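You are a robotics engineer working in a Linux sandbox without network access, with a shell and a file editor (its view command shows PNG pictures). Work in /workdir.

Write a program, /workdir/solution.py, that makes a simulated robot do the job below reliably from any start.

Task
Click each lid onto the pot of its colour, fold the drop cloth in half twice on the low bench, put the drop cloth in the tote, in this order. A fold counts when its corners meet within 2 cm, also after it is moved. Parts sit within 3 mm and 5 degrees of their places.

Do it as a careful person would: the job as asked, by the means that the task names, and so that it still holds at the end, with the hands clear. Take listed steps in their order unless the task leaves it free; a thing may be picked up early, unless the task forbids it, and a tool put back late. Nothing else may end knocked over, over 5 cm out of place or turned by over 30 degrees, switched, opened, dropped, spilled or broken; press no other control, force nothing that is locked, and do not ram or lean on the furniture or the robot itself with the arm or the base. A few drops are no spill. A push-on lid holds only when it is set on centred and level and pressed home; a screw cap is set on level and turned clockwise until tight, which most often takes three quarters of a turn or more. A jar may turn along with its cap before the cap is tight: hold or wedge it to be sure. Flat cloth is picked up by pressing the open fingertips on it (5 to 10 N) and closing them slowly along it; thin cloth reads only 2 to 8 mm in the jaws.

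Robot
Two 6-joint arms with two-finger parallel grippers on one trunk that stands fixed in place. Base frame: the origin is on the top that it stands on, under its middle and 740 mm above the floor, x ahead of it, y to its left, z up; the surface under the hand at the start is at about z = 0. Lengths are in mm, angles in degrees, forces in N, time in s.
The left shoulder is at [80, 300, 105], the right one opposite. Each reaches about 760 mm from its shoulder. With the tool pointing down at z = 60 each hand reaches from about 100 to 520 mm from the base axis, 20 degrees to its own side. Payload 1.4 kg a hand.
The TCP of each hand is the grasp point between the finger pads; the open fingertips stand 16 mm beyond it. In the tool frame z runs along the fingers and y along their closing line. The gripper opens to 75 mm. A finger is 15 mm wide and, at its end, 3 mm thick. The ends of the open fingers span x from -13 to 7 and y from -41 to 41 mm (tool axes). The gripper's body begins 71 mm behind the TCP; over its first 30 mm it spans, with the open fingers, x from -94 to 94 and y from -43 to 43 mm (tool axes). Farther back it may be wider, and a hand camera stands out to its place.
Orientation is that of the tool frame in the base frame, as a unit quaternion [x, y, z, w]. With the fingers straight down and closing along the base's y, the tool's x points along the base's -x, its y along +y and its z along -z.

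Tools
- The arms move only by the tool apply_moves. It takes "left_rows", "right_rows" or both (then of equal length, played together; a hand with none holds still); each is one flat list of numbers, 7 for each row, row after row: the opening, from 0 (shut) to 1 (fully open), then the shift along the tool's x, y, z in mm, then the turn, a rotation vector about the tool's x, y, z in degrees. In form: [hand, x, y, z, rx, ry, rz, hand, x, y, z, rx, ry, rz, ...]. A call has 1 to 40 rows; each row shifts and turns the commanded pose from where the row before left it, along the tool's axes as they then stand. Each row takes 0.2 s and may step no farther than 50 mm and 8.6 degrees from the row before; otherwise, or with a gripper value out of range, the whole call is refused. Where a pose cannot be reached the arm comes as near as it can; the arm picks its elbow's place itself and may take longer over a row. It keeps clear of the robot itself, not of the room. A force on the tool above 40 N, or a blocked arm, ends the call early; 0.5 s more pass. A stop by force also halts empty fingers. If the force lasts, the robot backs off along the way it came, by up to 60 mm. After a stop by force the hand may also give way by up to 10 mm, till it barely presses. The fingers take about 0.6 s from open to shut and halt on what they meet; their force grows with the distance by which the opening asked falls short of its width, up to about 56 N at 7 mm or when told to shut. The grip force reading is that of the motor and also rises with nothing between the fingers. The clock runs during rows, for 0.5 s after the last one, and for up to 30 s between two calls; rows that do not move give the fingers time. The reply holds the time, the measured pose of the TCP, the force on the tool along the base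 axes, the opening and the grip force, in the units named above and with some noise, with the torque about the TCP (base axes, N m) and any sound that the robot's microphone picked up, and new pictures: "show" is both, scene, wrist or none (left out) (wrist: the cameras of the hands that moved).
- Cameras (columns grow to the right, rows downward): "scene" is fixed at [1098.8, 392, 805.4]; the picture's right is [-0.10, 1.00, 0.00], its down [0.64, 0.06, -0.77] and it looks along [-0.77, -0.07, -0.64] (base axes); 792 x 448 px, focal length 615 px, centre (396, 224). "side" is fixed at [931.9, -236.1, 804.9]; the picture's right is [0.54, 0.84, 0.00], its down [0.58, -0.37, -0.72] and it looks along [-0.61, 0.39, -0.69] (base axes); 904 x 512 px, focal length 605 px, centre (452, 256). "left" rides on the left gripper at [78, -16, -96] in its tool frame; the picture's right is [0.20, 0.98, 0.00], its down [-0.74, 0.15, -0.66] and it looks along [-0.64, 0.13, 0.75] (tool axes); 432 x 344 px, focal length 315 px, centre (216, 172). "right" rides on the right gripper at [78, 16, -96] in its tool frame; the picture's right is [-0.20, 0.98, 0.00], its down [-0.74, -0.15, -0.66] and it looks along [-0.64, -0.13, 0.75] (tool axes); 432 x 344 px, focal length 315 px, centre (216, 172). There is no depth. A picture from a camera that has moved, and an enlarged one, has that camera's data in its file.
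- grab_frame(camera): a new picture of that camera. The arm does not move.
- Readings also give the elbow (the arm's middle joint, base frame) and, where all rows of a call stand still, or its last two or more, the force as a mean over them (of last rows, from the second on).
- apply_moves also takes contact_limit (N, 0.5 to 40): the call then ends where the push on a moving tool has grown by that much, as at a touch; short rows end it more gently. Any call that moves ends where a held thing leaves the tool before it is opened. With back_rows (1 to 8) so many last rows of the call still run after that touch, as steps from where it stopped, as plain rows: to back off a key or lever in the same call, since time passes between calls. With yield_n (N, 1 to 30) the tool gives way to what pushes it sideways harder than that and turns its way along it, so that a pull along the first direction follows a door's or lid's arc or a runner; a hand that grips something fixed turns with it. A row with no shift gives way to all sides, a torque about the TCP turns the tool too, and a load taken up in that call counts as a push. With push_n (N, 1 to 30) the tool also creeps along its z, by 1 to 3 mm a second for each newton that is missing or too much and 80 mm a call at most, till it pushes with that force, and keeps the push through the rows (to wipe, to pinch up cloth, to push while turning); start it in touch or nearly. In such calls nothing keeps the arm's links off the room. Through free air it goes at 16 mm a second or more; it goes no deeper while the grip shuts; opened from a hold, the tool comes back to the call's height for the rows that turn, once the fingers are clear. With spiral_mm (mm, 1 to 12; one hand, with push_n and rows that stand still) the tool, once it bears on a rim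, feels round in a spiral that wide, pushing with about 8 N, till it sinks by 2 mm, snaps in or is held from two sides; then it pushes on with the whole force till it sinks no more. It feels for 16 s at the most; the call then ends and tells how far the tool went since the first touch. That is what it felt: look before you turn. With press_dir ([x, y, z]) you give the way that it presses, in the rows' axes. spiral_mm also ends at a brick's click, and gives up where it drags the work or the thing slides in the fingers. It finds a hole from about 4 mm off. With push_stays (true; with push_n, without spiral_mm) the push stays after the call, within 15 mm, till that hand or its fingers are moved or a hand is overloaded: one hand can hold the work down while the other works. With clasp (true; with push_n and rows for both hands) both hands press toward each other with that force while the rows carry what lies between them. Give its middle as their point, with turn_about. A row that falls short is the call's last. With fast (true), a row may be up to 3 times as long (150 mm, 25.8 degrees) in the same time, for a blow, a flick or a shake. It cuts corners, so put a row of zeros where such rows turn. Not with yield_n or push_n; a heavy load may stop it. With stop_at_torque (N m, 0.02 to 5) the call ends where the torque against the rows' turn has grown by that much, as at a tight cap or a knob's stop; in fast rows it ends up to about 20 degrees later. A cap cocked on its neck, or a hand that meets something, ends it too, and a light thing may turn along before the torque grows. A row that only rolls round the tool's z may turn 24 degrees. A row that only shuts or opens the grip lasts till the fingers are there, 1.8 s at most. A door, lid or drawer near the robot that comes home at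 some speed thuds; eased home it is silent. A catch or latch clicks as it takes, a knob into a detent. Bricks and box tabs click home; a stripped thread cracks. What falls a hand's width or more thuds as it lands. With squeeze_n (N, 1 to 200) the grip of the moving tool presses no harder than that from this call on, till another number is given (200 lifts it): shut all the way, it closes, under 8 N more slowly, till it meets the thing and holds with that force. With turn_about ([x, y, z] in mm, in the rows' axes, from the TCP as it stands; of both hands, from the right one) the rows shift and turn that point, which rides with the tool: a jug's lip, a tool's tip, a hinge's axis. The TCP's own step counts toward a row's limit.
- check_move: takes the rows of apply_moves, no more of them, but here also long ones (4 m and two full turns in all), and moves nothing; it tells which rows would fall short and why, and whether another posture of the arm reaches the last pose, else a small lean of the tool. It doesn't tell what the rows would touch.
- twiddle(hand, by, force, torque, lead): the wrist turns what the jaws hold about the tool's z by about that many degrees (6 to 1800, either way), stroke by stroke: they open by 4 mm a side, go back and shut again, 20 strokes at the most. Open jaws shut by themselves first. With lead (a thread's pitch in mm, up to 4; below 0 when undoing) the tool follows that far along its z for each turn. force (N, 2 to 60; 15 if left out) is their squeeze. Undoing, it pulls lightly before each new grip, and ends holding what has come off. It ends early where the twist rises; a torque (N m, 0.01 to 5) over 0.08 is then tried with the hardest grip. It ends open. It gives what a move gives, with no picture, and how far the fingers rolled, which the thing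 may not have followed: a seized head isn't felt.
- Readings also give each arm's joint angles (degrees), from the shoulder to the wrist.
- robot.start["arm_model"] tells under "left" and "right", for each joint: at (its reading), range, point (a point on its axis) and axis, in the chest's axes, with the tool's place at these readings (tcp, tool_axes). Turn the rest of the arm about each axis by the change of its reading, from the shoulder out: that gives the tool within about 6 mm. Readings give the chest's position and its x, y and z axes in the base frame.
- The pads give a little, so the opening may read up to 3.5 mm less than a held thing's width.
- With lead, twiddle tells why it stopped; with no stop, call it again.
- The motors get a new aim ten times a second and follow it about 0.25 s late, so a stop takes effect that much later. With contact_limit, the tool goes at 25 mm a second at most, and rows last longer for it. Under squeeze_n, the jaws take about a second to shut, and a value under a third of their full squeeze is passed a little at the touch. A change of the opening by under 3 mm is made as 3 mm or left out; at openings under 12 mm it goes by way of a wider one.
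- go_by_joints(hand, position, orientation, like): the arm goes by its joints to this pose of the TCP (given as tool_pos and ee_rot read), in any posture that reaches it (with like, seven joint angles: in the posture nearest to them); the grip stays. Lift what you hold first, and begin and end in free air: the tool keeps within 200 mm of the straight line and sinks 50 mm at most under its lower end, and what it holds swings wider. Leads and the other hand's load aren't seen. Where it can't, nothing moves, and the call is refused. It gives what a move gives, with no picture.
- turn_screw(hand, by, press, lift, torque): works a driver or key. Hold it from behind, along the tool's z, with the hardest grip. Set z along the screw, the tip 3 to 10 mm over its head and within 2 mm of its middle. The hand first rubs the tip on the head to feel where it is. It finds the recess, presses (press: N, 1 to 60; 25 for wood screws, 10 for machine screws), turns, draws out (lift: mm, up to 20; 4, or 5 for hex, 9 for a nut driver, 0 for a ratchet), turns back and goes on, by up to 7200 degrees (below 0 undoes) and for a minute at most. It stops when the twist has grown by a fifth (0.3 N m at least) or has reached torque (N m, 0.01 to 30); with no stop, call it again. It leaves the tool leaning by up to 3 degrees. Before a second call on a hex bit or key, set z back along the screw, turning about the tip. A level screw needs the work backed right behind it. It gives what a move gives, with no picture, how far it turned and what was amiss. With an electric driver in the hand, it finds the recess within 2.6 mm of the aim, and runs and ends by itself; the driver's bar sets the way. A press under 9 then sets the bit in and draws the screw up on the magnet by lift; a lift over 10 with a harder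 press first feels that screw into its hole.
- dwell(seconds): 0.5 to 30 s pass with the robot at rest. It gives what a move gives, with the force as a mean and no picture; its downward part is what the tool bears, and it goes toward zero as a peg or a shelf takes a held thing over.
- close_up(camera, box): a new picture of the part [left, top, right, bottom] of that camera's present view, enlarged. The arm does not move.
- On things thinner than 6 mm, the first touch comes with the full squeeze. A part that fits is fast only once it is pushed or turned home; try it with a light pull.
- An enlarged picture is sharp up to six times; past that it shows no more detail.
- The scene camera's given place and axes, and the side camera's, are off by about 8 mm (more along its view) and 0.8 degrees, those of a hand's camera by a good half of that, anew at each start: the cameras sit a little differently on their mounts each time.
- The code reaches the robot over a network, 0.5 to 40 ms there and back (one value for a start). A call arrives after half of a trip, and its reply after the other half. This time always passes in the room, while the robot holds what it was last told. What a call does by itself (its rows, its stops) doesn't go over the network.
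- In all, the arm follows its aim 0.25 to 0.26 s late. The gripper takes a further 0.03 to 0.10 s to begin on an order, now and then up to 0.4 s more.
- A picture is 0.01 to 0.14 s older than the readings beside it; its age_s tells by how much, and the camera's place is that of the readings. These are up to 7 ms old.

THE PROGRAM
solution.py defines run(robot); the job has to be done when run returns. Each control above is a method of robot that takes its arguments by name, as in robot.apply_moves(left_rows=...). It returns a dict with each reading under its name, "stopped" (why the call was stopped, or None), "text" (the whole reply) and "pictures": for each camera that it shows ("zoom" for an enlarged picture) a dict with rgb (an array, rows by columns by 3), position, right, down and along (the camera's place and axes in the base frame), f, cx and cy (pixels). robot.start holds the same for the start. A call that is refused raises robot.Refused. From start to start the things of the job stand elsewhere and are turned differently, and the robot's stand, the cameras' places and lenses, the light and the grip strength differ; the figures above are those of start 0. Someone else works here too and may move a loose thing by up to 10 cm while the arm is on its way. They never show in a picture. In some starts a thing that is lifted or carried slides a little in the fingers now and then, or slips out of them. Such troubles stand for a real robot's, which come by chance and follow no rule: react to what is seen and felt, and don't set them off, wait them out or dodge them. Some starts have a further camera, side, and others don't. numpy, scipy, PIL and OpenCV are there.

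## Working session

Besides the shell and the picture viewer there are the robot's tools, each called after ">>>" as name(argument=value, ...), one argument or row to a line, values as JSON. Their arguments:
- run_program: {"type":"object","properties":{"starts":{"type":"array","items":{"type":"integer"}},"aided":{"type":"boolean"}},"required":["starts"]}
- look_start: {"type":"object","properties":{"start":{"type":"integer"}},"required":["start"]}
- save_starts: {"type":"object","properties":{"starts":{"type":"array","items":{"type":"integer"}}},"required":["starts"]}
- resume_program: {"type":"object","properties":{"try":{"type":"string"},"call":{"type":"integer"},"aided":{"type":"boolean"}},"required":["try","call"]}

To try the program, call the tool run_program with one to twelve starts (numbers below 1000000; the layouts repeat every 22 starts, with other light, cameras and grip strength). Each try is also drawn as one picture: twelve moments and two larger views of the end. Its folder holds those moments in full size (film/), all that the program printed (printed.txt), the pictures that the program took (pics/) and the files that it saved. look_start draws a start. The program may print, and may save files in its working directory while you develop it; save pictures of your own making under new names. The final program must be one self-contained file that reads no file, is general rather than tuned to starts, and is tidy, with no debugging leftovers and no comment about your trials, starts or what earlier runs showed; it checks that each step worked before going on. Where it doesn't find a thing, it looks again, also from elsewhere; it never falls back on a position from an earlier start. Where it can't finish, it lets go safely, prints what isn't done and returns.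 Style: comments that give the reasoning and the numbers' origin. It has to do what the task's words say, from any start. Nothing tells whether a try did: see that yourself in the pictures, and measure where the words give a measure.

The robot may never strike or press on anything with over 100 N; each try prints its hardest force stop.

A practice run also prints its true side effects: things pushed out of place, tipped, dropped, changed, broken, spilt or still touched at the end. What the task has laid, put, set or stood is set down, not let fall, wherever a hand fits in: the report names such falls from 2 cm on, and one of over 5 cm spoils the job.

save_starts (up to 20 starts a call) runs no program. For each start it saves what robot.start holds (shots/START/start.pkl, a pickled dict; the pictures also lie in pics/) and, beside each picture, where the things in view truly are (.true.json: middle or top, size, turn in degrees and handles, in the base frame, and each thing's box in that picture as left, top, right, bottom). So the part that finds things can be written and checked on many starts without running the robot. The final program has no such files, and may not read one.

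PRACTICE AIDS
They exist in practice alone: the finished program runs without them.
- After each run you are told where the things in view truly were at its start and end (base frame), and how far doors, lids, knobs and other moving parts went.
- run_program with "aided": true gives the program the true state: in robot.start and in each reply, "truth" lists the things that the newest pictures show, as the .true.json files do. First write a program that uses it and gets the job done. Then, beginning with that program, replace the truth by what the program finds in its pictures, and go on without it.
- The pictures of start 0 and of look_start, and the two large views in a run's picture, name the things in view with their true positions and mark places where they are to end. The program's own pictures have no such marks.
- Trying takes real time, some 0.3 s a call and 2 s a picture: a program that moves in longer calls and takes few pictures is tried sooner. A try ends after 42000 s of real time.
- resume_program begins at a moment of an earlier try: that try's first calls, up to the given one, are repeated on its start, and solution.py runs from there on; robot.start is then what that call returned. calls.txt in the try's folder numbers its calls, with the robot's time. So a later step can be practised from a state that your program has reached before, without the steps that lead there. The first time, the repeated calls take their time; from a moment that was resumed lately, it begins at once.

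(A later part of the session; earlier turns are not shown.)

```bash
cd /workdir; python3 - <<'E'
s=open('src/b_motion.py').read()
s=s.replace("np.clip(wound + 0.2, 0.5, 1))","np.clip(wound + 0.25, 0.25, 1))")
s=s.replace('''        def wide_enough(gaps, way):
            """25 mm, or near an end of the way as much as is there."""
            ends = np.minimum(gaps[0] + 0.1 * way, gaps[-1] + 0.1 * (way[-1] - way))
''','''        def wide_enough(gaps, way):
            """25 mm, or near an end of the way as much as is there."""
            ends = np.minimum(gaps[0] + 0.1 * way, max(gaps[-1], 4) + 0.1 * (way[-1] - way))
''')
s=s.replace('''        self.sounds += " ".join(line for line in reply["text"].lower().split("\\n")
                                if "sound" in line or "hear" in line)''','''        self.sounds += " ".join(line for line in reply["text"].split("\\n") if "heard" in line)''')
s=s.replace('''        self.sounds = ""
        for first in''','''        for first in''')
open('src/b_motion.py','w').write(s)
s=open('src/d_survey.py').read()
s=s.replace('''        places = square_round(around, span, 4, BOARD_TOP)
        for colour in HUES:
            kinds = {kind: known for kind, known in ((Pot, self.pots), (Lid, self.lids))
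                     if colour not in known}
            while kinds:
                body, sure = max((seek(shot, colour, kind, places, self.bodies) for kind in kinds),
                                 key=lambda pair: pair[1])
''','''        for colour in [colour for colour in HUES if colour not in self.capped]:
            kinds = {kind: known for kind, known in ((Pot, self.pots), (Lid, self.lids))
                     if colour not in known}
            while kinds:
                body, sure = max((seek(shot, colour, kind, square_round(around, span, 4, z),
                                       self.bodies) for kind in kinds for z in kind.LEVELS),
                                 key=lambda pair: pair[1] - 0.002 * abs(pair[0].place[2] - BOARD_TOP)
                                 if pair[0] else 0)
''')
s=s.replace("self.pots, self.lids, self.capped, self.tote = {}, {}, [], None","self.pots, self.lids, self.capped, self.tote = {}, {}, {}, None")
s=s.replace("*self.capped,\n","*self.capped.values(),\n")
s=s.replace('''            missing = len(self.pots) + len(self.lids) < 2 * len(HUES)
            reach = 70 if len(shots) < 2 else 35
            if self.add_shot(shot, reach, board if missing else None):''','''            if self.add_shot(shot, 70 if len(shots) < 2 else 35, board):''')
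s=s.replace('''    def add_shot(self, shot, reach, around=None):''','''    def add_shot(self, shot, reach, around):''')
s=s.replace("if around is not None and (found or not self.pots):","if found or not self.pots:")
s=s.replace('''            board = at_height(np.mean([body.place for body in self.bodies], 0), 0)
''','''            board = at_height(np.mean([body.place for body in self.bodies], 0), 0)
        self.board = board
''')
s=s.replace("        self.sightings = []\n\n","        self.board = None  # its middle\n        self.sightings = []\n\n")
s=s.replace('''        for lid in self.lids.values():
            lid.settle()
        self.rematch()
        self.things = self.bodies
''','''        for lid in self.lids.values():
            lid.settle()
        self.rematch()
        self.things = self.bodies

    def look_again(self, arm):
        """Forgets the pots and lids that have left their places, and finds them anew: with
        the fixed cameras, then from three sides with this arm's."""
        self.things = [Clutter]
        self.park(square_round(self.board, 200, 40, 20))
        shots = self.fixed_shots(box_corners(self.board + 30 * UP, [320, 280, 30]))
        for known in (self.pots, self.lids):
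            for colour, body in list(known.items()):
                seen = [match_outline(shot, body, self.bodies, 3) for shot in shots]
                if colour not in self.capped and max([s.share for s in seen if s], default=1) < 0.5:
                    del known[colour]
        before = self.bodies
        for shot in sorted(shots, key=lambda s: s.mm_per_pixel(self.board) / s.axes[2, 2] ** 2):
            self.discover(shot, self.board, 320)
        fresh = [body for body in self.bodies if body not in before]
        for reach in (10, 6, 3):
            seen = [s for shot in shots for s in match_all(shot, fresh, reach, self.bodies)]
            if seen:
                adjust(seen, [body.pose for body in fresh])
        self.sightings += seen
        target = np.mean([body.place for body in fresh], 0) if fresh else self.board
        for q in self.viewpoints(arm, [target], 3):
            path = self.route(arm, q)
            if path is not None and self.follow({arm: path}, 260):
                self.add_shot(self.hand_shot(arm), 14, self.board)
        self.things = self.bodies
''')
open('src/d_survey.py','w').write(s)
s=open('src/c_sight.py').read()
s=s.replace('''    GIVE = [50, 50, 3, 10 * DEG, 10 * DEG, 1e-4]  # it may lean over the board's edge
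''','''    GIVE = [50, 50, 5, 12 * DEG, 12 * DEG, 1e-4]  # it may lean over the board's edge
    LEVELS = (BOARD_TOP, 0.0, 50.0)  # on the board, on the bench, on the pots
''')
s=s.replace('''    SPACING = 70.0
''','''    LEVELS = (BOARD_TOP,)
''')
s=s.replace("21.25, 18.9, 42.0, 34.4, (8.8, 27.0)","21.25, 18.9, 42.0, 34.4, (9.0, 27.3)")
open('src/c_sight.py','w').write(s)
E
cat > src/e_lids.py <<'E'


# ----------------------------------------------------------------------------
# The lids
# ----------------------------------------------------------------------------

LID_JAW = 64.0  # 7 mm of air on each side of a lid, and still clear of its neighbours
RIM = BOARD_TOP + Pot.HEIGHT
SINK = 7.0  # a centred lid drops this far over the rim; the snap is one more mm


def lid_grip(foot, axes, yaw, lean):
    """Fingertip place and tool axes that hold a lid by its wall, the tips 2 mm above its
    foot. The pads' middle line slants 15 degrees to the tool."""
    ahead = 5 * np.tan(np.asarray(lean) - 15 * DEG)[..., None]
    return foot + (along(yaw) * ahead + 2 * UP) @ axes.T, axes @ tool_axes(yaw, lean)


class HeldLid(Lid):
    """A lid in the fingers; grip is its foot and its axes in the tool's frame."""

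    def __init__(self, lid, arm):
        super().__init__(lid.colour, lid.place, [1.5, 1.5, 1.5, 2 * DEG, 2 * DEG, 1e-4])
        place, tool = arm.pose
        # Shutting centres the lid between the pads.
        self.grip = (lid.place - place) @ tool * [1, 0, 1], tool.T @ lid.axes

    def ride(self, shot):
        axis = shot.tool @ self.grip[1][:, 2]
        tilt = unit(np.cross(UP, axis)) * np.arccos(np.clip(axis[2], -1, 1))
        self.pose.expected[:] = self.pose.value[:] = np.r_[shot.tcp + shot.tool @ self.grip[0], tilt]

    def measure(self, shot):
        """Takes the grip from the picture, since the lid may have slid. False if it is gone."""
        for reach in (6, 16):
            self.ride(shot)
            self.pose.give[:5] = np.repeat([reach / 4, reach / 3 * DEG], [3, 2])
            if quality(lock_on(shot, [self], [self.pose], reach)) > 0.5:
                self.grip = (self.place - shot.tcp) @ shot.tool, shot.tool.T @ self.axes
                return True
        return False

    def level_at(self, foot, yaw):
        """The hand's pose that holds the lid level, with its foot there."""
        tool = self.grip[1].T
        tool = turn(2, yaw + np.pi / 2 - heading(tool[:, 1])) @ tool
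        return foot - tool @ self.grip[0], tool


class LidFitter(Surveyor):
    def look_closely(self, arm, held=None):
        """A picture that ties the arm to the pots and lids right where it is."""
        shot = self.hand_shot(arm)
        shot.play.value[:] = arm.local
        shot.update()
        if held:
            held.ride(shot)
        if self.align(shot, 10, [held] if held else []):
            arm.local = shot.play.value.copy()
        return shot

    def plan_lid(self, lid, pot):
        """The arm, the lean and the two yaws with the most room at the lid and at the pot."""
        yaws = np.arange(-180, 180, 10) * DEG
        best = None
        for arm, lean in itertools.product(self.arms, np.arange(-20, 41, 5) * DEG):
            costs = []
            for foot, axes, ignore in ((lid.place, lid.axes, [lid]),
                                       (at_height(pot.place, RIM - SINK), np.eye(3), [lid, pot])):
                tip, tool = lid_grip(foot, axes, yaws, lean + 0 * yaws)
                q = np.array([arm.for_tip(tip + up * UP, tool) for up in (0, 45, 75 - foot[2])])
                room = arm.room_in_joints(q).min(0) / DEG
                gap = self.clearance(arm, q[0], LID_JAW, ignore, bench=False)
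                cost = np.maximum(12 - room, 0) + np.maximum(10 - gap, 0)
                cost += 2 * np.abs(q[0, :, 4]) + 1.5 * np.abs(q[0, :, 5])
                costs.append(np.where((room > 2.5) & (gap > 1), cost, np.inf))
            total = costs[0][:, None] + costs[1] + np.abs(yaws[:, None] - yaws)
            pick, place = np.unravel_index(total.argmin(), total.shape)
            cost = total.min() + abs(lean / DEG - 5) / 4 + norm(self.board - arm.base) / 15
            if np.isfinite(cost) and (best is None or cost < best[0]):
                best = cost, arm, lean, yaws[pick], yaws[place]
        if best is None:
            raise Trouble(f"the {lid.colour} lid lies out of reach")
        return best[1:]

    def pick_lid(self, arm, lid, yaw, lean):
        self.set_jaws({arm: LID_JAW})
        tip, tool = lid_grip(lid.place, lid.axes, yaw, lean)
        self.travel(arm, arm.for_tip(tip + 45 * lid.axes[:, 2], tool))
        earlier = [s for s in self.sightings if s.body is lid]
        for above in (18, 0):
            shot = self.look_closely(arm)
            seen = match_all(shot, [lid], 4, self.bodies)
            adjust(earlier + seen, [lid.pose])
            note('lid seen', quality(seen), lid.place, lid.pose.value[3:5] / DEG)
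            if quality(seen) < 0.4:
                raise Trouble(f"the {lid.colour} lid is not where it was")
            tip, tool = lid_grip(lid.place, lid.axes, yaw, lean)
            self.straight(arm, tip + above * lid.axes[:, 2] - tool @ TIP, tool, speed=45)
        self.settle(arm, tip, 2.5)
        held = HeldLid(lid, arm)
        self.set_jaws({arm: 0}, 5)
        self.wait(arm, 1)
        note('grip', arm.opening, arm.tip - tip)
        if not 43 < arm.opening < 53:
            raise Trouble(f"the fingers missed the {lid.colour} lid")
        return held

    def off_pot(self, arm, held, pot):
        """Looks, and gives the way from the lid's foot to the middle of the pot's rim."""
        shot = self.look_closely(arm, held)
        if arm.opening < 40 or not held.measure(shot):
            raise Trouble(f"the {held.colour} lid has slipped out")
        # The pot as this very picture shows it: what errors remain then cancel out.
        seen = Pot(pot.colour, pot.place, [0.5, 0.5, 0.2, 1e-4, 1e-4, 1e-4])
        others = [body for body in self.bodies if body is not pot] + [held]
        if quality(lock_on(shot, [seen], [seen.pose], 3, others)) < 0.3:
            raise Trouble(f"the {held.colour} pot is not where it was")
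        note('off pot', at_height(seen.place, RIM) - held.place, 'tilt', held.axes[:2, 2] / DEG, 'grip', held.grip[0])
        return at_height(seen.place, RIM) - held.place

    def dip(self, arm, depth):
        """Lowers the hand by the shoulder alone. That arc is nearly upright, and no other
        joint stirs in its friction."""
        step = depth / -arm.jacobian(arm.q, arm.tip)[2, 1]
        lead = np.sign(depth) * arm.friction(arm.q)[1]
        aim = arm.aim + np.eye(6)[1] * (step + lead - arm.lead[1])
        arm.lead[1] = lead
        self.send({arm: np.linspace(arm.aim, aim, 6)[1:]})

    def set_lid_on(self, arm, held, pot, yaw):
        """Centres the lid just above the rim and lets it down, till it drops over the rim."""
        for _ in range(5):
            for _ in range(6):
                shift = self.off_pot(arm, held, pot) + 3.5 * UP
                tilt = norm(held.axes[:2, 2])
                if tilt > 2.5 * DEG or norm(shift) > 7:
                    self.straight(arm, *held.level_at(held.place + shift + UP, yaw), speed=30)
                elif norm(shift[:2]) > 0.9 or abs(shift[2]) > 2.5:
                    self.settle(arm, arm.tip + shift * [1, 1, abs(shift[2]) > 1.5], 0.6)
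                else:
                    break
            self.dip(arm, 3.5 - shift[2] + SINK + 6)
            if self.off_pot(arm, held, pot)[2] > SINK / 2:
                return
            self.dip(arm, -SINK - 7)
        raise Trouble(f"the {held.colour} lid does not go over the rim")

    def press_home(self, arm, most):
        """Presses ever harder till the snap is heard."""
        rest, self.sounds = arm.aim, ""
        for force in range(6, most + 1, 4):
            if not self.bear(arm, -force * UP, rest):
                return "snap" in self.sounds
            if "snap" in self.sounds:
                break
        note('pressed', force, self.reply[arm.name + '_force'], self.sounds)
        self.bear(arm, 0 * UP, rest)
        return "snap" in self.sounds

    def lid_on_pot(self, arm, pot):
        """The lid as seen on its pot, or None if it does not sit there, centred and level."""
        lid = Lid(pot.colour, at_height(pot.place, RIM - SINK), [2, 2, 2, 3 * DEG, 3 * DEG, 1e-4])
        shot = self.look_closely(arm, None)
        sure = quality(lock_on(shot, [lid], [lid.pose], 6))
        off = lid.place - at_height(pot.place, RIM - SINK)
        note('on pot', sure, off, lid.pose.value[3:5] / DEG)
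        sits = norm(off[:2]) < 3 and abs(off[2]) < 3 and norm(lid.axes[:2, 2]) < 5 * DEG
        return lid if sure > 0.5 and sits else None

    def press_with_fingertips(self, arm, lid):
        """A push on the lid's middle levels it, which the rigid grip may have kept it from."""
        self.set_jaws({arm: 0}, 4)
        top, tool = lid.place + Lid.HEIGHT * UP, arm.pose[1]
        self.straight(arm, top + 6 * UP - tool @ TIP, speed=40)
        self.settle(arm, top + 4 * UP, 1.5)
        self.dip(arm, 10)
        snapped = self.press_home(arm, 38)
        self.straight(arm, arm.pose[0] + 28 * UP, speed=60)
        self.set_jaws({arm: LID_JAW}, 3)
        return snapped

    def fit_lid(self, colour):
        if colour not in self.lids or colour not in self.pots:
            raise Trouble(f"the {colour} lid or its pot is not in sight")
        lid, pot = self.lids[colour], self.pots[colour]
        arm, lean, yaw, pot_yaw = self.plan_lid(lid, pot)
        note(colour, arm.name, lean / DEG, yaw / DEG, pot_yaw / DEG)
        self.park(square_round(self.board, 160, 40, 20), [self.other(arm)])
        try:
            held = self.pick_lid(arm, lid, yaw, lean)
            del self.lids[colour]
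            self.things = self.bodies
            self.carry_lid(arm, held, lid, pot, pot_yaw)
            snapped = self.press_home(arm, 30)
        finally:
            self.set_jaws({arm: LID_JAW}, 3)
            self.straight(arm, arm.pose[0] + np.clip(80 - arm.tip[2], 0, 60) * UP, speed=70)
        lid = self.lid_on_pot(arm, pot)
        for _ in range(2):
            if lid and not snapped:
                snapped = self.press_with_fingertips(arm, lid)
                lid = self.lid_on_pot(arm, pot)
        if not snapped:
            raise Trouble(f"the {colour} lid has not snapped on")
        self.capped[colour] = lid or Lid(colour, at_height(pot.place, RIM - SINK), Lid.GIVE)
        self.things = self.bodies

    def carry_lid(self, arm, held, lid, pot, yaw):
        """Brings the lid onto its pot; if that fails, back down where it came from."""
        start = arm.pose
        above = RIM + 16
        lift = max(above + 25 * norm(lid.axes[:2, 2]) - lid.place[2], 12)
        raised = start[0] + lift * UP, start[1]

        def move(*poses):
            lines = [pose_line(a, b) for a, b in zip((arm.pose, *poses), poses)]
            self.follow({arm: np.vstack([arm.inverse(*line) for line in lines])}, 90)

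        try:
            move(raised, held.level_at(at_height(pot.place, above), yaw))
            self.set_lid_on(arm, held, pot, yaw)
        except Trouble:
            if arm.opening > 40:
                move((arm.pose[0] + 12 * UP, arm.pose[1]), raised, start)
            raise

    def fit_lids(self):
        """Gives what could not be done."""
        undone = []
        for colour in sorted(HUES, key=lambda c: norm(self.pots[c].place) if c in self.pots else 0):
            for tries_left in (3, 2, 1, 0):
                try:
                    self.fit_lid(colour)
                    break
                except Trouble as trouble:
                    note('trouble:', trouble)
                    if not tries_left:
                        undone.append(str(trouble))
                    self.look_again(min(self.arms, key=lambda arm: norm(arm.base - self.board)))
        return undone
E
python3 - <<'E'
s=open('/workdir/build.py').read()
s='''import sys,glob,re
src=''.join(open(f).read() for f in sorted(glob.glob('/workdir/src/[a-y]_*.py')))
open('/workdir/dev/lib.py','w').write(src+'\\ndef note(*a): print(*a)\\ndef keep(*a): pass\\n')
if len(sys.argv)>1:
    open('/workdir/solution.py','w').write(src+'\\n\\n'+open('/workdir/dev/devtools.py').read()+'\\n\\n'+open(sys.argv[1]).read())
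else:
    src+=open(glob.glob('/workdir/src/z_*.py')[0]).read()
    open('/workdir/solution.py','w').write(re.sub(r'(?m)^ *(note|keep)\\(.*\\n','',src))
'''
open('/workdir/build.py','w').write(s)
s=open('/workdir/dev/devtools.py').read()
s+='''LOG = []
def note(*a):
    line = ' '.join('%.2f' % x if isinstance(x, float) else str(x) for x in a)
    if os.environ.get('QUIET'): return
    if os.path.basename(os.getcwd()) == 'dev': print(line)
    else: open('notes.txt', 'a').write('%d: %s\\n' % (CALLS[0], line))
CALLS = [0]
'''
s=s.replace("s.n += 1\n","s.n += 1; CALLS[0] = s.n\n")
s=s.replace("print('   !', reply['clock'], reply['stopped'], [e[:150] for e in extra])","note('   !', reply['clock'], reply['stopped'], [e[:150] for e in extra])")
open('/workdir/dev/devtools.py','w').write(s)
E
cat > exp/e3.py <<'E'
def main(robot):
    m=LidFitter(robot);m.survey();note('surveyed')
    print(m.fit_lids())
    m.park(square_round(m.board,160,40,20))
E
python3 build.py exp/e3.py
```

```text
(no output)
```

>>> run_program(
  starts=[0,14,7],
  aided=true,
)

```text
start 0: the program ran to its end; ended at 330 s after 216 calls; force stops 0; side effects: none; picture: runs/020_start0/film.png
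truly, at the start (base frame, mm): pot lid middle [405.0, -89.0, 19.0], turned 90.0 degrees; pot lid middle [483.0, -112.0, 19.0], turned 87.0 degrees; pot lid middle [245.0, -89.0, 19.0], turned 90.0 degrees; pot lid middle [325.0, -89.0, 19.0], turned 90.0 degrees; drop cloth middle [383.0, 276.0, 29.0], its own corners [[292.0, 377.0, 1.0], [366.0, 292.0, 1.0], [316.0, 182.0, 6.0], [492.0, 251.0, 2.0]], 16% lying open; low bench top [200.0, 330.0, 0.0], turned 90.0 degrees; tote top [348.0, 734.0, 4.0], turned 92.0 degrees; paint pot board middle [365.0, -35.0, 9.0], turned 90.0 degrees; paint pot strip middle [365.0, 1.0, 33.0], turned 90.0 degrees
truly, at the end (base frame, mm): pot lid middle [393.0, -95.0, 19.0], turned 90.0 degrees; pot lid middle [317.0, -5.0, 53.0], turned 97.0 degrees; pot lid middle [387.0, -6.0, 53.0], turned 88.0 degrees; pot lid middle [457.0, -7.0, 53.0], turned 88.0 degrees; drop cloth middle [383.0, 276.0, 29.0], its own corners [[292.0, 377.0, 1.0], [366.0, 292.0, 1.0], [316.0, 182.0, 6.0], [492.0, 251.0, 2.0]], 16% lying open; low bench top [200.0, 330.0, 0.0], turned 90.0 degrees; tote top [348.0, 734.0, 4.0], turned 92.0 degrees; tote middle [348.0, 734.0, 30.0], turned 92.0 degrees; paint pot board middle [353.0, -41.0, 9.0], turned 90.0 degrees; paint pot strip middle [352.0, -6.0, 33.0], turned 90.0 degrees
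['the green lid is not where it was']

start 14: the program ran to its end; ended at 388 s after 226 calls; force stops 0; side effects: none; picture: runs/020_start14/film.png
truly, at the start (base frame, mm): pot lid middle [505.0, -539.0, 19.0], turned 90.0 degrees; pot lid middle [606.0, -557.0, 17.0], turned -102.0 degrees; pot lid middle [336.0, -526.0, 19.0], turned 15.0 degrees; pot lid middle [433.0, -523.0, 19.0], turned -173.0 degrees; drop cloth middle [376.0, -151.0, 23.0], its own corners [[318.0, -49.0, 7.0], [354.0, -150.0, 1.0], [272.0, -235.0, 1.0], [443.0, -167.0, 43.0]], 15% lying open; low bench top [300.0, -120.0, 0.0], turned 90.0 degrees; tote top [470.0, 280.0, 4.0], turned 91.0 degrees; tote middle [470.0, 280.0, 30.0], turned 91.0 degrees; paint pot board middle [465.0, -485.0, 9.0], turned 90.0 degrees; paint pot strip middle [465.0, -449.0, 33.0], turned 90.0 degrees
truly, at the end (base frame, mm): pot lid middle [359.0, -449.0, 53.0], turned 89.0 degrees; pot lid middle [606.0, -557.0, 17.0], turned -102.0 degrees; pot lid middle [336.0, -526.0, 19.0], turned 15.0 degrees; pot lid middle [433.0, -523.0, 19.0], turned -173.0 degrees; drop cloth middle [376.0, -151.0, 23.0], its own corners [[318.0, -49.0, 7.0], [354.0, -150.0, 1.0], [272.0, -235.0, 1.0], [443.0, -167.0, 43.0]], 15% lying open; low bench top [300.0, -120.0, 0.0], turned 90.0 degrees; tote top [470.0, 280.0, 4.0], turned 91.0 degrees; tote middle [470.0, 280.0, 30.0], turned 91.0 degrees; paint pot strip middle [464.0, -449.0, 33.0], turned 90.0 degrees; paint pot board middle [465.0, -485.0, 9.0], turned 90.0 degrees
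['the blue lid lies out of reach', 'the yellow lid is not where it was', 'the red lid is not where it was']

start 7: the program ran to its end; ended at 366 s after 241 calls; force stops 1, the hardest at 40 N; side effects: none; picture: runs/020_start7/film.png
truly, at the start (base frame, mm): pot lid middle [405.0, -139.0, 19.0], turned 90.0 degrees; pot lid middle [519.0, -159.0, 15.0], turned -30.0 degrees; pot lid middle [248.0, -174.0, 17.0], turned -144.0 degrees; pot lid middle [325.0, -139.0, 19.0], turned 90.0 degrees; drop cloth middle [302.0, 259.0, 26.0], its own corners [[233.0, 386.0, 1.0], [267.0, 266.0, 1.0], [195.0, 134.0, 38.0], [399.0, 224.0, 1.0]], 21% lying open; low bench top [200.0, 280.0, 0.0], turned 90.0 degrees; tote top [346.0, 700.0, 4.0], turned 80.0 degrees; paint pot board middle [365.0, -85.0, 9.0], turned 90.0 degrees; paint pot strip middle [365.0, -49.0, 33.0], turned 90.0 degrees; tote middle [346.0, 700.0, 30.0], turned 80.0 degrees
truly, at the end (base frame, mm): pot lid middle [260.0, -50.0, 53.0], turned 109.0 degrees; pot lid middle [330.0, -50.0, 53.0], turned -10.0 degrees; pot lid middle [234.0, -184.0, 14.0], turned -133.0 degrees; pot lid middle [470.0, -49.0, 53.0], turned 91.0 degrees; drop cloth middle [302.0, 259.0, 26.0], its own corners [[233.0, 386.0, 1.0], [267.0, 266.0, 1.0], [195.0, 134.0, 38.0], [399.0, 224.0, 1.0]], 21% lying open; low bench top [200.0, 280.0, 0.0], turned 90.0 degrees; tote top [346.0, 700.0, 4.0], turned 80.0 degrees; tote middle [346.0, 700.0, 30.0], turned 80.0 degrees; paint pot board middle [365.0, -85.0, 9.0], turned 90.0 degrees; paint pot strip middle [365.0, -50.0, 33.0], turned 90.0 degrees
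['the yellow pot is not where it was']
```

```bash
cd /workdir; ls; wc -l src/*.py dev/*.py exp/*.py; cat src/a_core.py
```

```text
build.py
dev
exp
pics
runs
shots
solution.py
src
start0
truth.py
view
   304 src/a_core.py
   262 src/b_motion.py
   363 src/c_sight.py
   362 src/d_survey.py
   241 src/e_lids.py
    16 dev/an1.py
    33 dev/an2.py
    18 dev/an3.py
    16 dev/an4.py
    14 dev/an5.py
    17 dev/an6.py
    38 dev/an7.py
    44 dev/an8.py
    33 dev/cam.py
    30 dev/devtools.py
    53 dev/kin.py
  1535 dev/lib.py
    14 dev/pics.py
    85 dev/pots0.py
    29 dev/replay.py
    73 dev/rob.py
    16 exp/e1.py
    19 exp/e2.py
     4 exp/e3.py
  3619 total
import itertools

import cv2
import numpy as np
from scipy.ndimage import map_coordinates
from scipy.optimize import linear_sum_assignment
from scipy.spatial.transform import Rotation

# ----------------------------------------------------------------------------
# Geometry (mm and radians; base frame, the bench top is z = 0)
# ----------------------------------------------------------------------------

DEG = np.pi / 180
UP = np.array([0.0, 0.0, 1.0])
DOWN = np.diag([-1.0, 1.0, -1.0])  # tool axes: fingers down, closing along y


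class Trouble(Exception):
    """A step has not worked; the text says why."""


def unit(v):
    v = np.asarray(v, float)
    return v / np.maximum(np.linalg.norm(v, axis=-1, keepdims=True), 1e-9)


def norm(v):
    return np.linalg.norm(v, axis=-1)


def turn(axis, angle):
    """Rotation matrices about coordinate axis 0, 1 or 2."""
    angle = np.asarray(angle, float)
    i, j = (axis + 1) % 3, (axis + 2) % 3
    m = np.zeros(angle.shape + (3, 3))
    m[..., axis, axis] = 1
    m[..., i, i] = m[..., j, j] = np.cos(angle)
    m[..., j, i] = np.sin(angle)
    m[..., i, j] = -np.sin(angle)
    return m


def from_rotvec(v):
    return Rotation.from_rotvec(v).as_matrix()


def to_rotvec(m):
    return Rotation.from_matrix(m).as_rotvec()


def heading(v):
    v = np.asarray(v, float)
    return np.arctan2(v[..., 1], v[..., 0])


def along(angle):
    """Level unit vectors with these headings."""
    angle = np.asarray(angle, float)
    return np.stack([np.cos(angle), np.sin(angle), 0 * angle], -1)


def wrap(angle):
    return (angle + np.pi) % (2 * np.pi) - np.pi


def at_height(p, z):
    p = np.asarray(p, float)
    return np.stack([p[..., 0], p[..., 1], z + 0 * p[..., 0]], -1)


def tool_axes(yaw, lean=0.0, swing=0.0):
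    """The hand turned by yaw about the vertical, its tips leant ahead about the
    closing line and swung sideways."""
    return turn(2, yaw) @ turn(1, -np.asarray(lean, float)) @ turn(0, swing) @ DOWN


def grid(*axes):
    return [a.ravel() for a in np.meshgrid(*axes, indexing="ij")]


def box_corners(centre, half):
    signs = np.array(list(itertools.product((-1, 1), repeat=3)))
    return np.asarray(centre, float) + signs * half


class Unknown:
    """Numbers for the pictures to settle: what is expected, and how far off they may be."""

    def __init__(self, give, expected=0.0):
        self.give = np.array(give, float)
        self.expected = np.zeros(len(give)) + expected
        self.value = self.expected.copy()


class View:
    """A picture with its pinhole camera; axes has the rows right, down, along."""

    def __init__(self, picture):
        self.rgb = picture["rgb"]
        self.size = np.array(self.rgb.shape[1::-1])
        self.f = picture["f"]
        self.centre = np.array([picture["cx"], picture["cy"]]) - 0.5
        u, _, v = np.linalg.svd([picture["right"], picture["down"], picture["along"]])
        self.told = np.array(picture["position"], float), u @ v
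        self.place, self.axes = self.told

    def pixel(self, points):
        q = (np.asarray(points, float) - self.place) @ self.axes.T
        return self.centre + self.f * q[..., :2] / np.maximum(q[..., 2:], 1.0)

    def ray(self, pixels):
        xy = (np.asarray(pixels, float) - self.centre) / self.f
        return unit(np.concatenate([xy, np.ones_like(xy[..., :1])], -1) @ self.axes)

    def on_level(self, pixels, z):
        d = self.ray(pixels)
        return self.place + d * ((z - self.place[2]) / np.minimum(d[..., 2], -1e-3))[..., None]

    def shows(self, points, border=2):
        u = self.pixel(points)
        return np.all((u > border) & (u < self.size - 1 - border), -1)

    def sample(self, image, points):
        """The image's values at these places in the room, 0 outside the picture."""
        u = self.pixel(points)
        return map_coordinates(image, [u[..., 1], u[..., 0]], order=1)

    def mm_per_pixel(self, point):
        return norm(point - self.place) / self.f


# ----------------------------------------------------------------------------
# One arm: kinematics, the error of its readings, its bulk
# ----------------------------------------------------------------------------

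# Link sizes from robot.start["arm_model"]. The six angles are base yaw, shoulder,
# elbow, wrist pitch, wrist swing and roll, all 0 with the upper arm upright and
# the fingers down.
SHOULDER_OUT, UPPER_ARM, FOREARM, WRIST_DROP = 20.0, 264.0, np.array([245.0, 0, 60]), 74.0
WRIST_TO_TCP = np.array([44.0, 0, 166.3])
TIP = np.array([3.0, 0, 16])  # middle of the fingers' ends, tool axes
JAW = 75.0
# Joint springs in N mm per radian, from motor torque over lag when pressing.
STIFFNESS = np.array([80.0, 80, 80, 10, 10, 10]) * 1000
BACKLASH = 0.25 * DEG  # of the base joint, behind its encoder
USUAL_POSTURE = np.array([0, 22, -10, -12, 0, 0]) * DEG


class Arm:
    def __init__(self, name, reply):
        self.name = name
        self.side = 1 if name == "left" else -1
        yaw = sorted([148 * self.side, -173 * self.side])
        # The elbow is kept 12 degrees short of straight, where the arm is singular.
        self.low = np.array([yaw[0], -88, -64, -178, -88, -118]) * DEG
        self.high = np.array([yaw[1], 118, 85, -2, 88, 118]) * DEG
        # Found by the survey: joint offsets (6), their slopes over the angle (6), the shift (3)
        # and turn (3) of the camera on its mount, and the TCP's error in the usual posture (3).
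        # That error is small however large the offsets are, so they shift the base against it.
        self.errors = Unknown(np.repeat([3 * DEG, 0.7 * DEG, 5, 0.5 * DEG, 5], [6, 6, 3, 3, 3]))
        self.lever = np.zeros((3, 6))
        self.lever = self.jacobian(USUAL_POSTURE, self.forward(USUAL_POSTURE)[0])
        self.blur = 6.0  # how far the fingers may be from where its camera expects them
        self.local = np.zeros(6)  # what the latest close look adds to the error model
        self.slack = 0.0
        self.read(reply)
        self.aim = self.reading.copy()  # what the motors are told
        self.lead = np.zeros(6)  # the part of the aim that only overcomes friction
        self.grip = self.opening / JAW

    @property
    def drift(self):
        return self.errors.value[18:] - self.lever @ self.errors.value[:6]

    @property
    def base(self):
        return self.drift + [60, 300 * self.side, 105]

    def read(self, reply):
        place = reply[self.name + "_tool_pos"] + self.drift
        axes = Rotation.from_quat(reply[self.name + "_ee_rot"]).as_matrix()
        self.reading = self.inverse(place, axes, clip=True)
        self.opening = reply[self.name + "_opening"]
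        self.squeeze = reply[self.name + "_gripper_force"]

    def chain(self, q):
        """Points on the six joints and the TCP, the joints' axes, and the tool's axes."""
        q = np.asarray(q, float)
        r1 = turn(2, q[..., 0])
        r2 = r1 @ turn(1, q[..., 1])
        r3 = r2 @ turn(1, q[..., 2])
        r4 = r3 @ turn(1, q[..., 3])
        r5 = r4 @ turn(0, q[..., 4])
        tool = r5 @ turn(2, q[..., 5]) @ DOWN
        base = self.base
        shoulder = base + SHOULDER_OUT * r1[..., 0]
        elbow = shoulder + UPPER_ARM * r2[..., 2]
        pitch = elbow + r3 @ FOREARM
        wrist = pitch - WRIST_DROP * r4[..., 2]
        points = [base + 0 * wrist, shoulder, elbow, pitch, wrist, wrist,
                  wrist + tool @ WRIST_TO_TCP]
        axes = [r1[..., 2], r1[..., 1], r1[..., 1], r1[..., 1], r4[..., 0], r5[..., 2]]
        return np.stack(points, -2), np.stack(axes, -2), tool

    def forward(self, q):
        points, _, tool = self.chain(q)
        return points[..., 6, :], tool

    def inverse(self, place, tool, clip=False):
        """Joint angles, elbow up, for TCP poses; NaN where the arm is too short."""
        wrist = place - tool @ WRIST_TO_TCP - self.base
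        yaw = heading(wrist)
        m = turn(2, -yaw) @ tool @ DOWN
        pitch = np.arctan2(m[..., 0, 2], m[..., 2, 2])
        out = norm(wrist[..., :2]) - SHOULDER_OUT + WRIST_DROP * np.sin(pitch)
        up = wrist[..., 2] + WRIST_DROP * np.cos(pitch)
        fore = norm(FOREARM)
        cos = (out ** 2 + up ** 2 - UPPER_ARM ** 2 - fore ** 2) / (2 * UPPER_ARM * fore)
        bend = np.arccos(np.clip(cos, -1, 1))
        if not clip:
            bend = np.where(np.abs(cos) > 1, np.nan, bend)
        shoulder = np.arctan2(out, up) - np.arctan2(fore * np.sin(bend),
                                                    UPPER_ARM + fore * np.cos(bend))
        elbow = bend - np.arctan2(FOREARM[0], FOREARM[2])
        return np.stack([yaw, shoulder, elbow, pitch - shoulder - elbow,
                         np.arcsin(np.clip(-m[..., 1, 2], -1, 1)),
                         np.arctan2(m[..., 1, 0], m[..., 1, 1])], -1)

    def for_tip(self, tip, tool):
        return self.inverse(tip - tool @ TIP, tool)

    def true_angles(self, reading):
        offset, slope = self.errors.value[:12].reshape(2, 6)
        return reading + offset + slope * (reading - USUAL_POSTURE)

    def read_angles(self, q):
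        offset, slope = self.errors.value[:12].reshape(2, 6)
        return (q - self.local - offset + slope * USUAL_POSTURE) / (1 + slope)

    @property
    def q(self):
        """Where the links truly are."""
        return self.true_angles(self.reading) + self.local - [self.slack, 0, 0, 0, 0, 0]

    @property
    def pose(self):
        return self.forward(self.q)

    @property
    def tip(self):
        place, tool = self.pose
        return place + tool @ TIP

    def room_in_joints(self, q):
        """The least angle to a joint's end; negative where q is out of reach."""
        reading = self.read_angles(q)
        room = np.minimum(reading - self.low, self.high - reading).min(-1)
        return np.where(np.isnan(room), -1.0, room)

    def friction(self, q):
        """How far each joint trails a slow aim. Measured by moving to and fro: the
        shoulder's share grows with the arm's reach, as its load does."""
        reach = norm((self.chain(q)[0][..., 3, :] - self.base)[..., :2])
        trail = np.zeros(np.shape(q)) + [0.2, 0, 0.8, 0.8, 0.9, 0.8]
        trail[..., 1] = np.clip(reach / 500 + 0.3, 0.5, 1.4)
        return trail * DEG

    def jacobian(self, q, point):
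        points, axes, _ = self.chain(q)
        return np.cross(axes, point - points[:6]).T

    def hand_bulk(self, opening):
        """Spheres (x, y, z, radius; tool axes) that fill fingers, body and camera."""
        spheres = [(78, -16 * self.side, -100, 17), (40, -8 * self.side, -110, 10),
                   (-44, 0, -105, 34), (-44, 0, -150, 34)]
        for sign in (-1, 1):
            # A finger is a wedge: (z, its two edges in x, its thickness).
            for z, back, front, thick in ((14.5, 0, 5, 3), (6, -6, 5, 5), (-4, -13, 4, 7),
                                          (-18, -23, 2, 11), (-35, -36, -2, 18),
                                          (-55, -62, -8, 26)):
                for x in (back, front):
                    spheres.append((x, sign * (opening + thick) / 2, z, thick / 2))
            spheres += [(x, sign * y, -80, 13) for x in (-80, -45, -10)
                        for y in (20, max(40, opening / 2 + 22))]
        return np.array(spheres, float)

    def bulk(self, q, opening=None):
        """Centres and radii of spheres that fill the arm; the links' come first."""
        points, axes, tool = self.chain(q)
        shoulder, elbow, pitch, wrist = (points[..., i, :] for i in (1, 2, 3, 4))
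        links = [shoulder + (elbow - shoulder) * t for t in (0, 0.25, 0.5, 0.75, 1)]
        links += [elbow + (pitch - elbow) * t for t in (0.25, 0.5, 0.75, 1)]
        links += [wrist, wrist + 50 * axes[..., 4, :]]
        hand = self.hand_bulk(self.grip * JAW if opening is None else opening)
        placed = points[..., 6:, :] + hand[:, :3] @ np.swapaxes(tool, -1, -2)
        radii = np.r_[50, 40, 40, 42, 52, 45, 42, 42, 48, 36, 36, hand[:, 3]]
        return np.concatenate([np.stack(links, -2), placed], -2), radii


LINK_SPHERES = 11
# The spheres of Arm.bulk in convex groups: links, the hand's body, then the two fingers.
ARM_PARTS = [np.r_[0:5], np.r_[4:9], np.r_[8:11], np.r_[9:11, 13:15, 27:33, 45:51],
             np.r_[11:13], np.r_[15:27], np.r_[33:45]]
```

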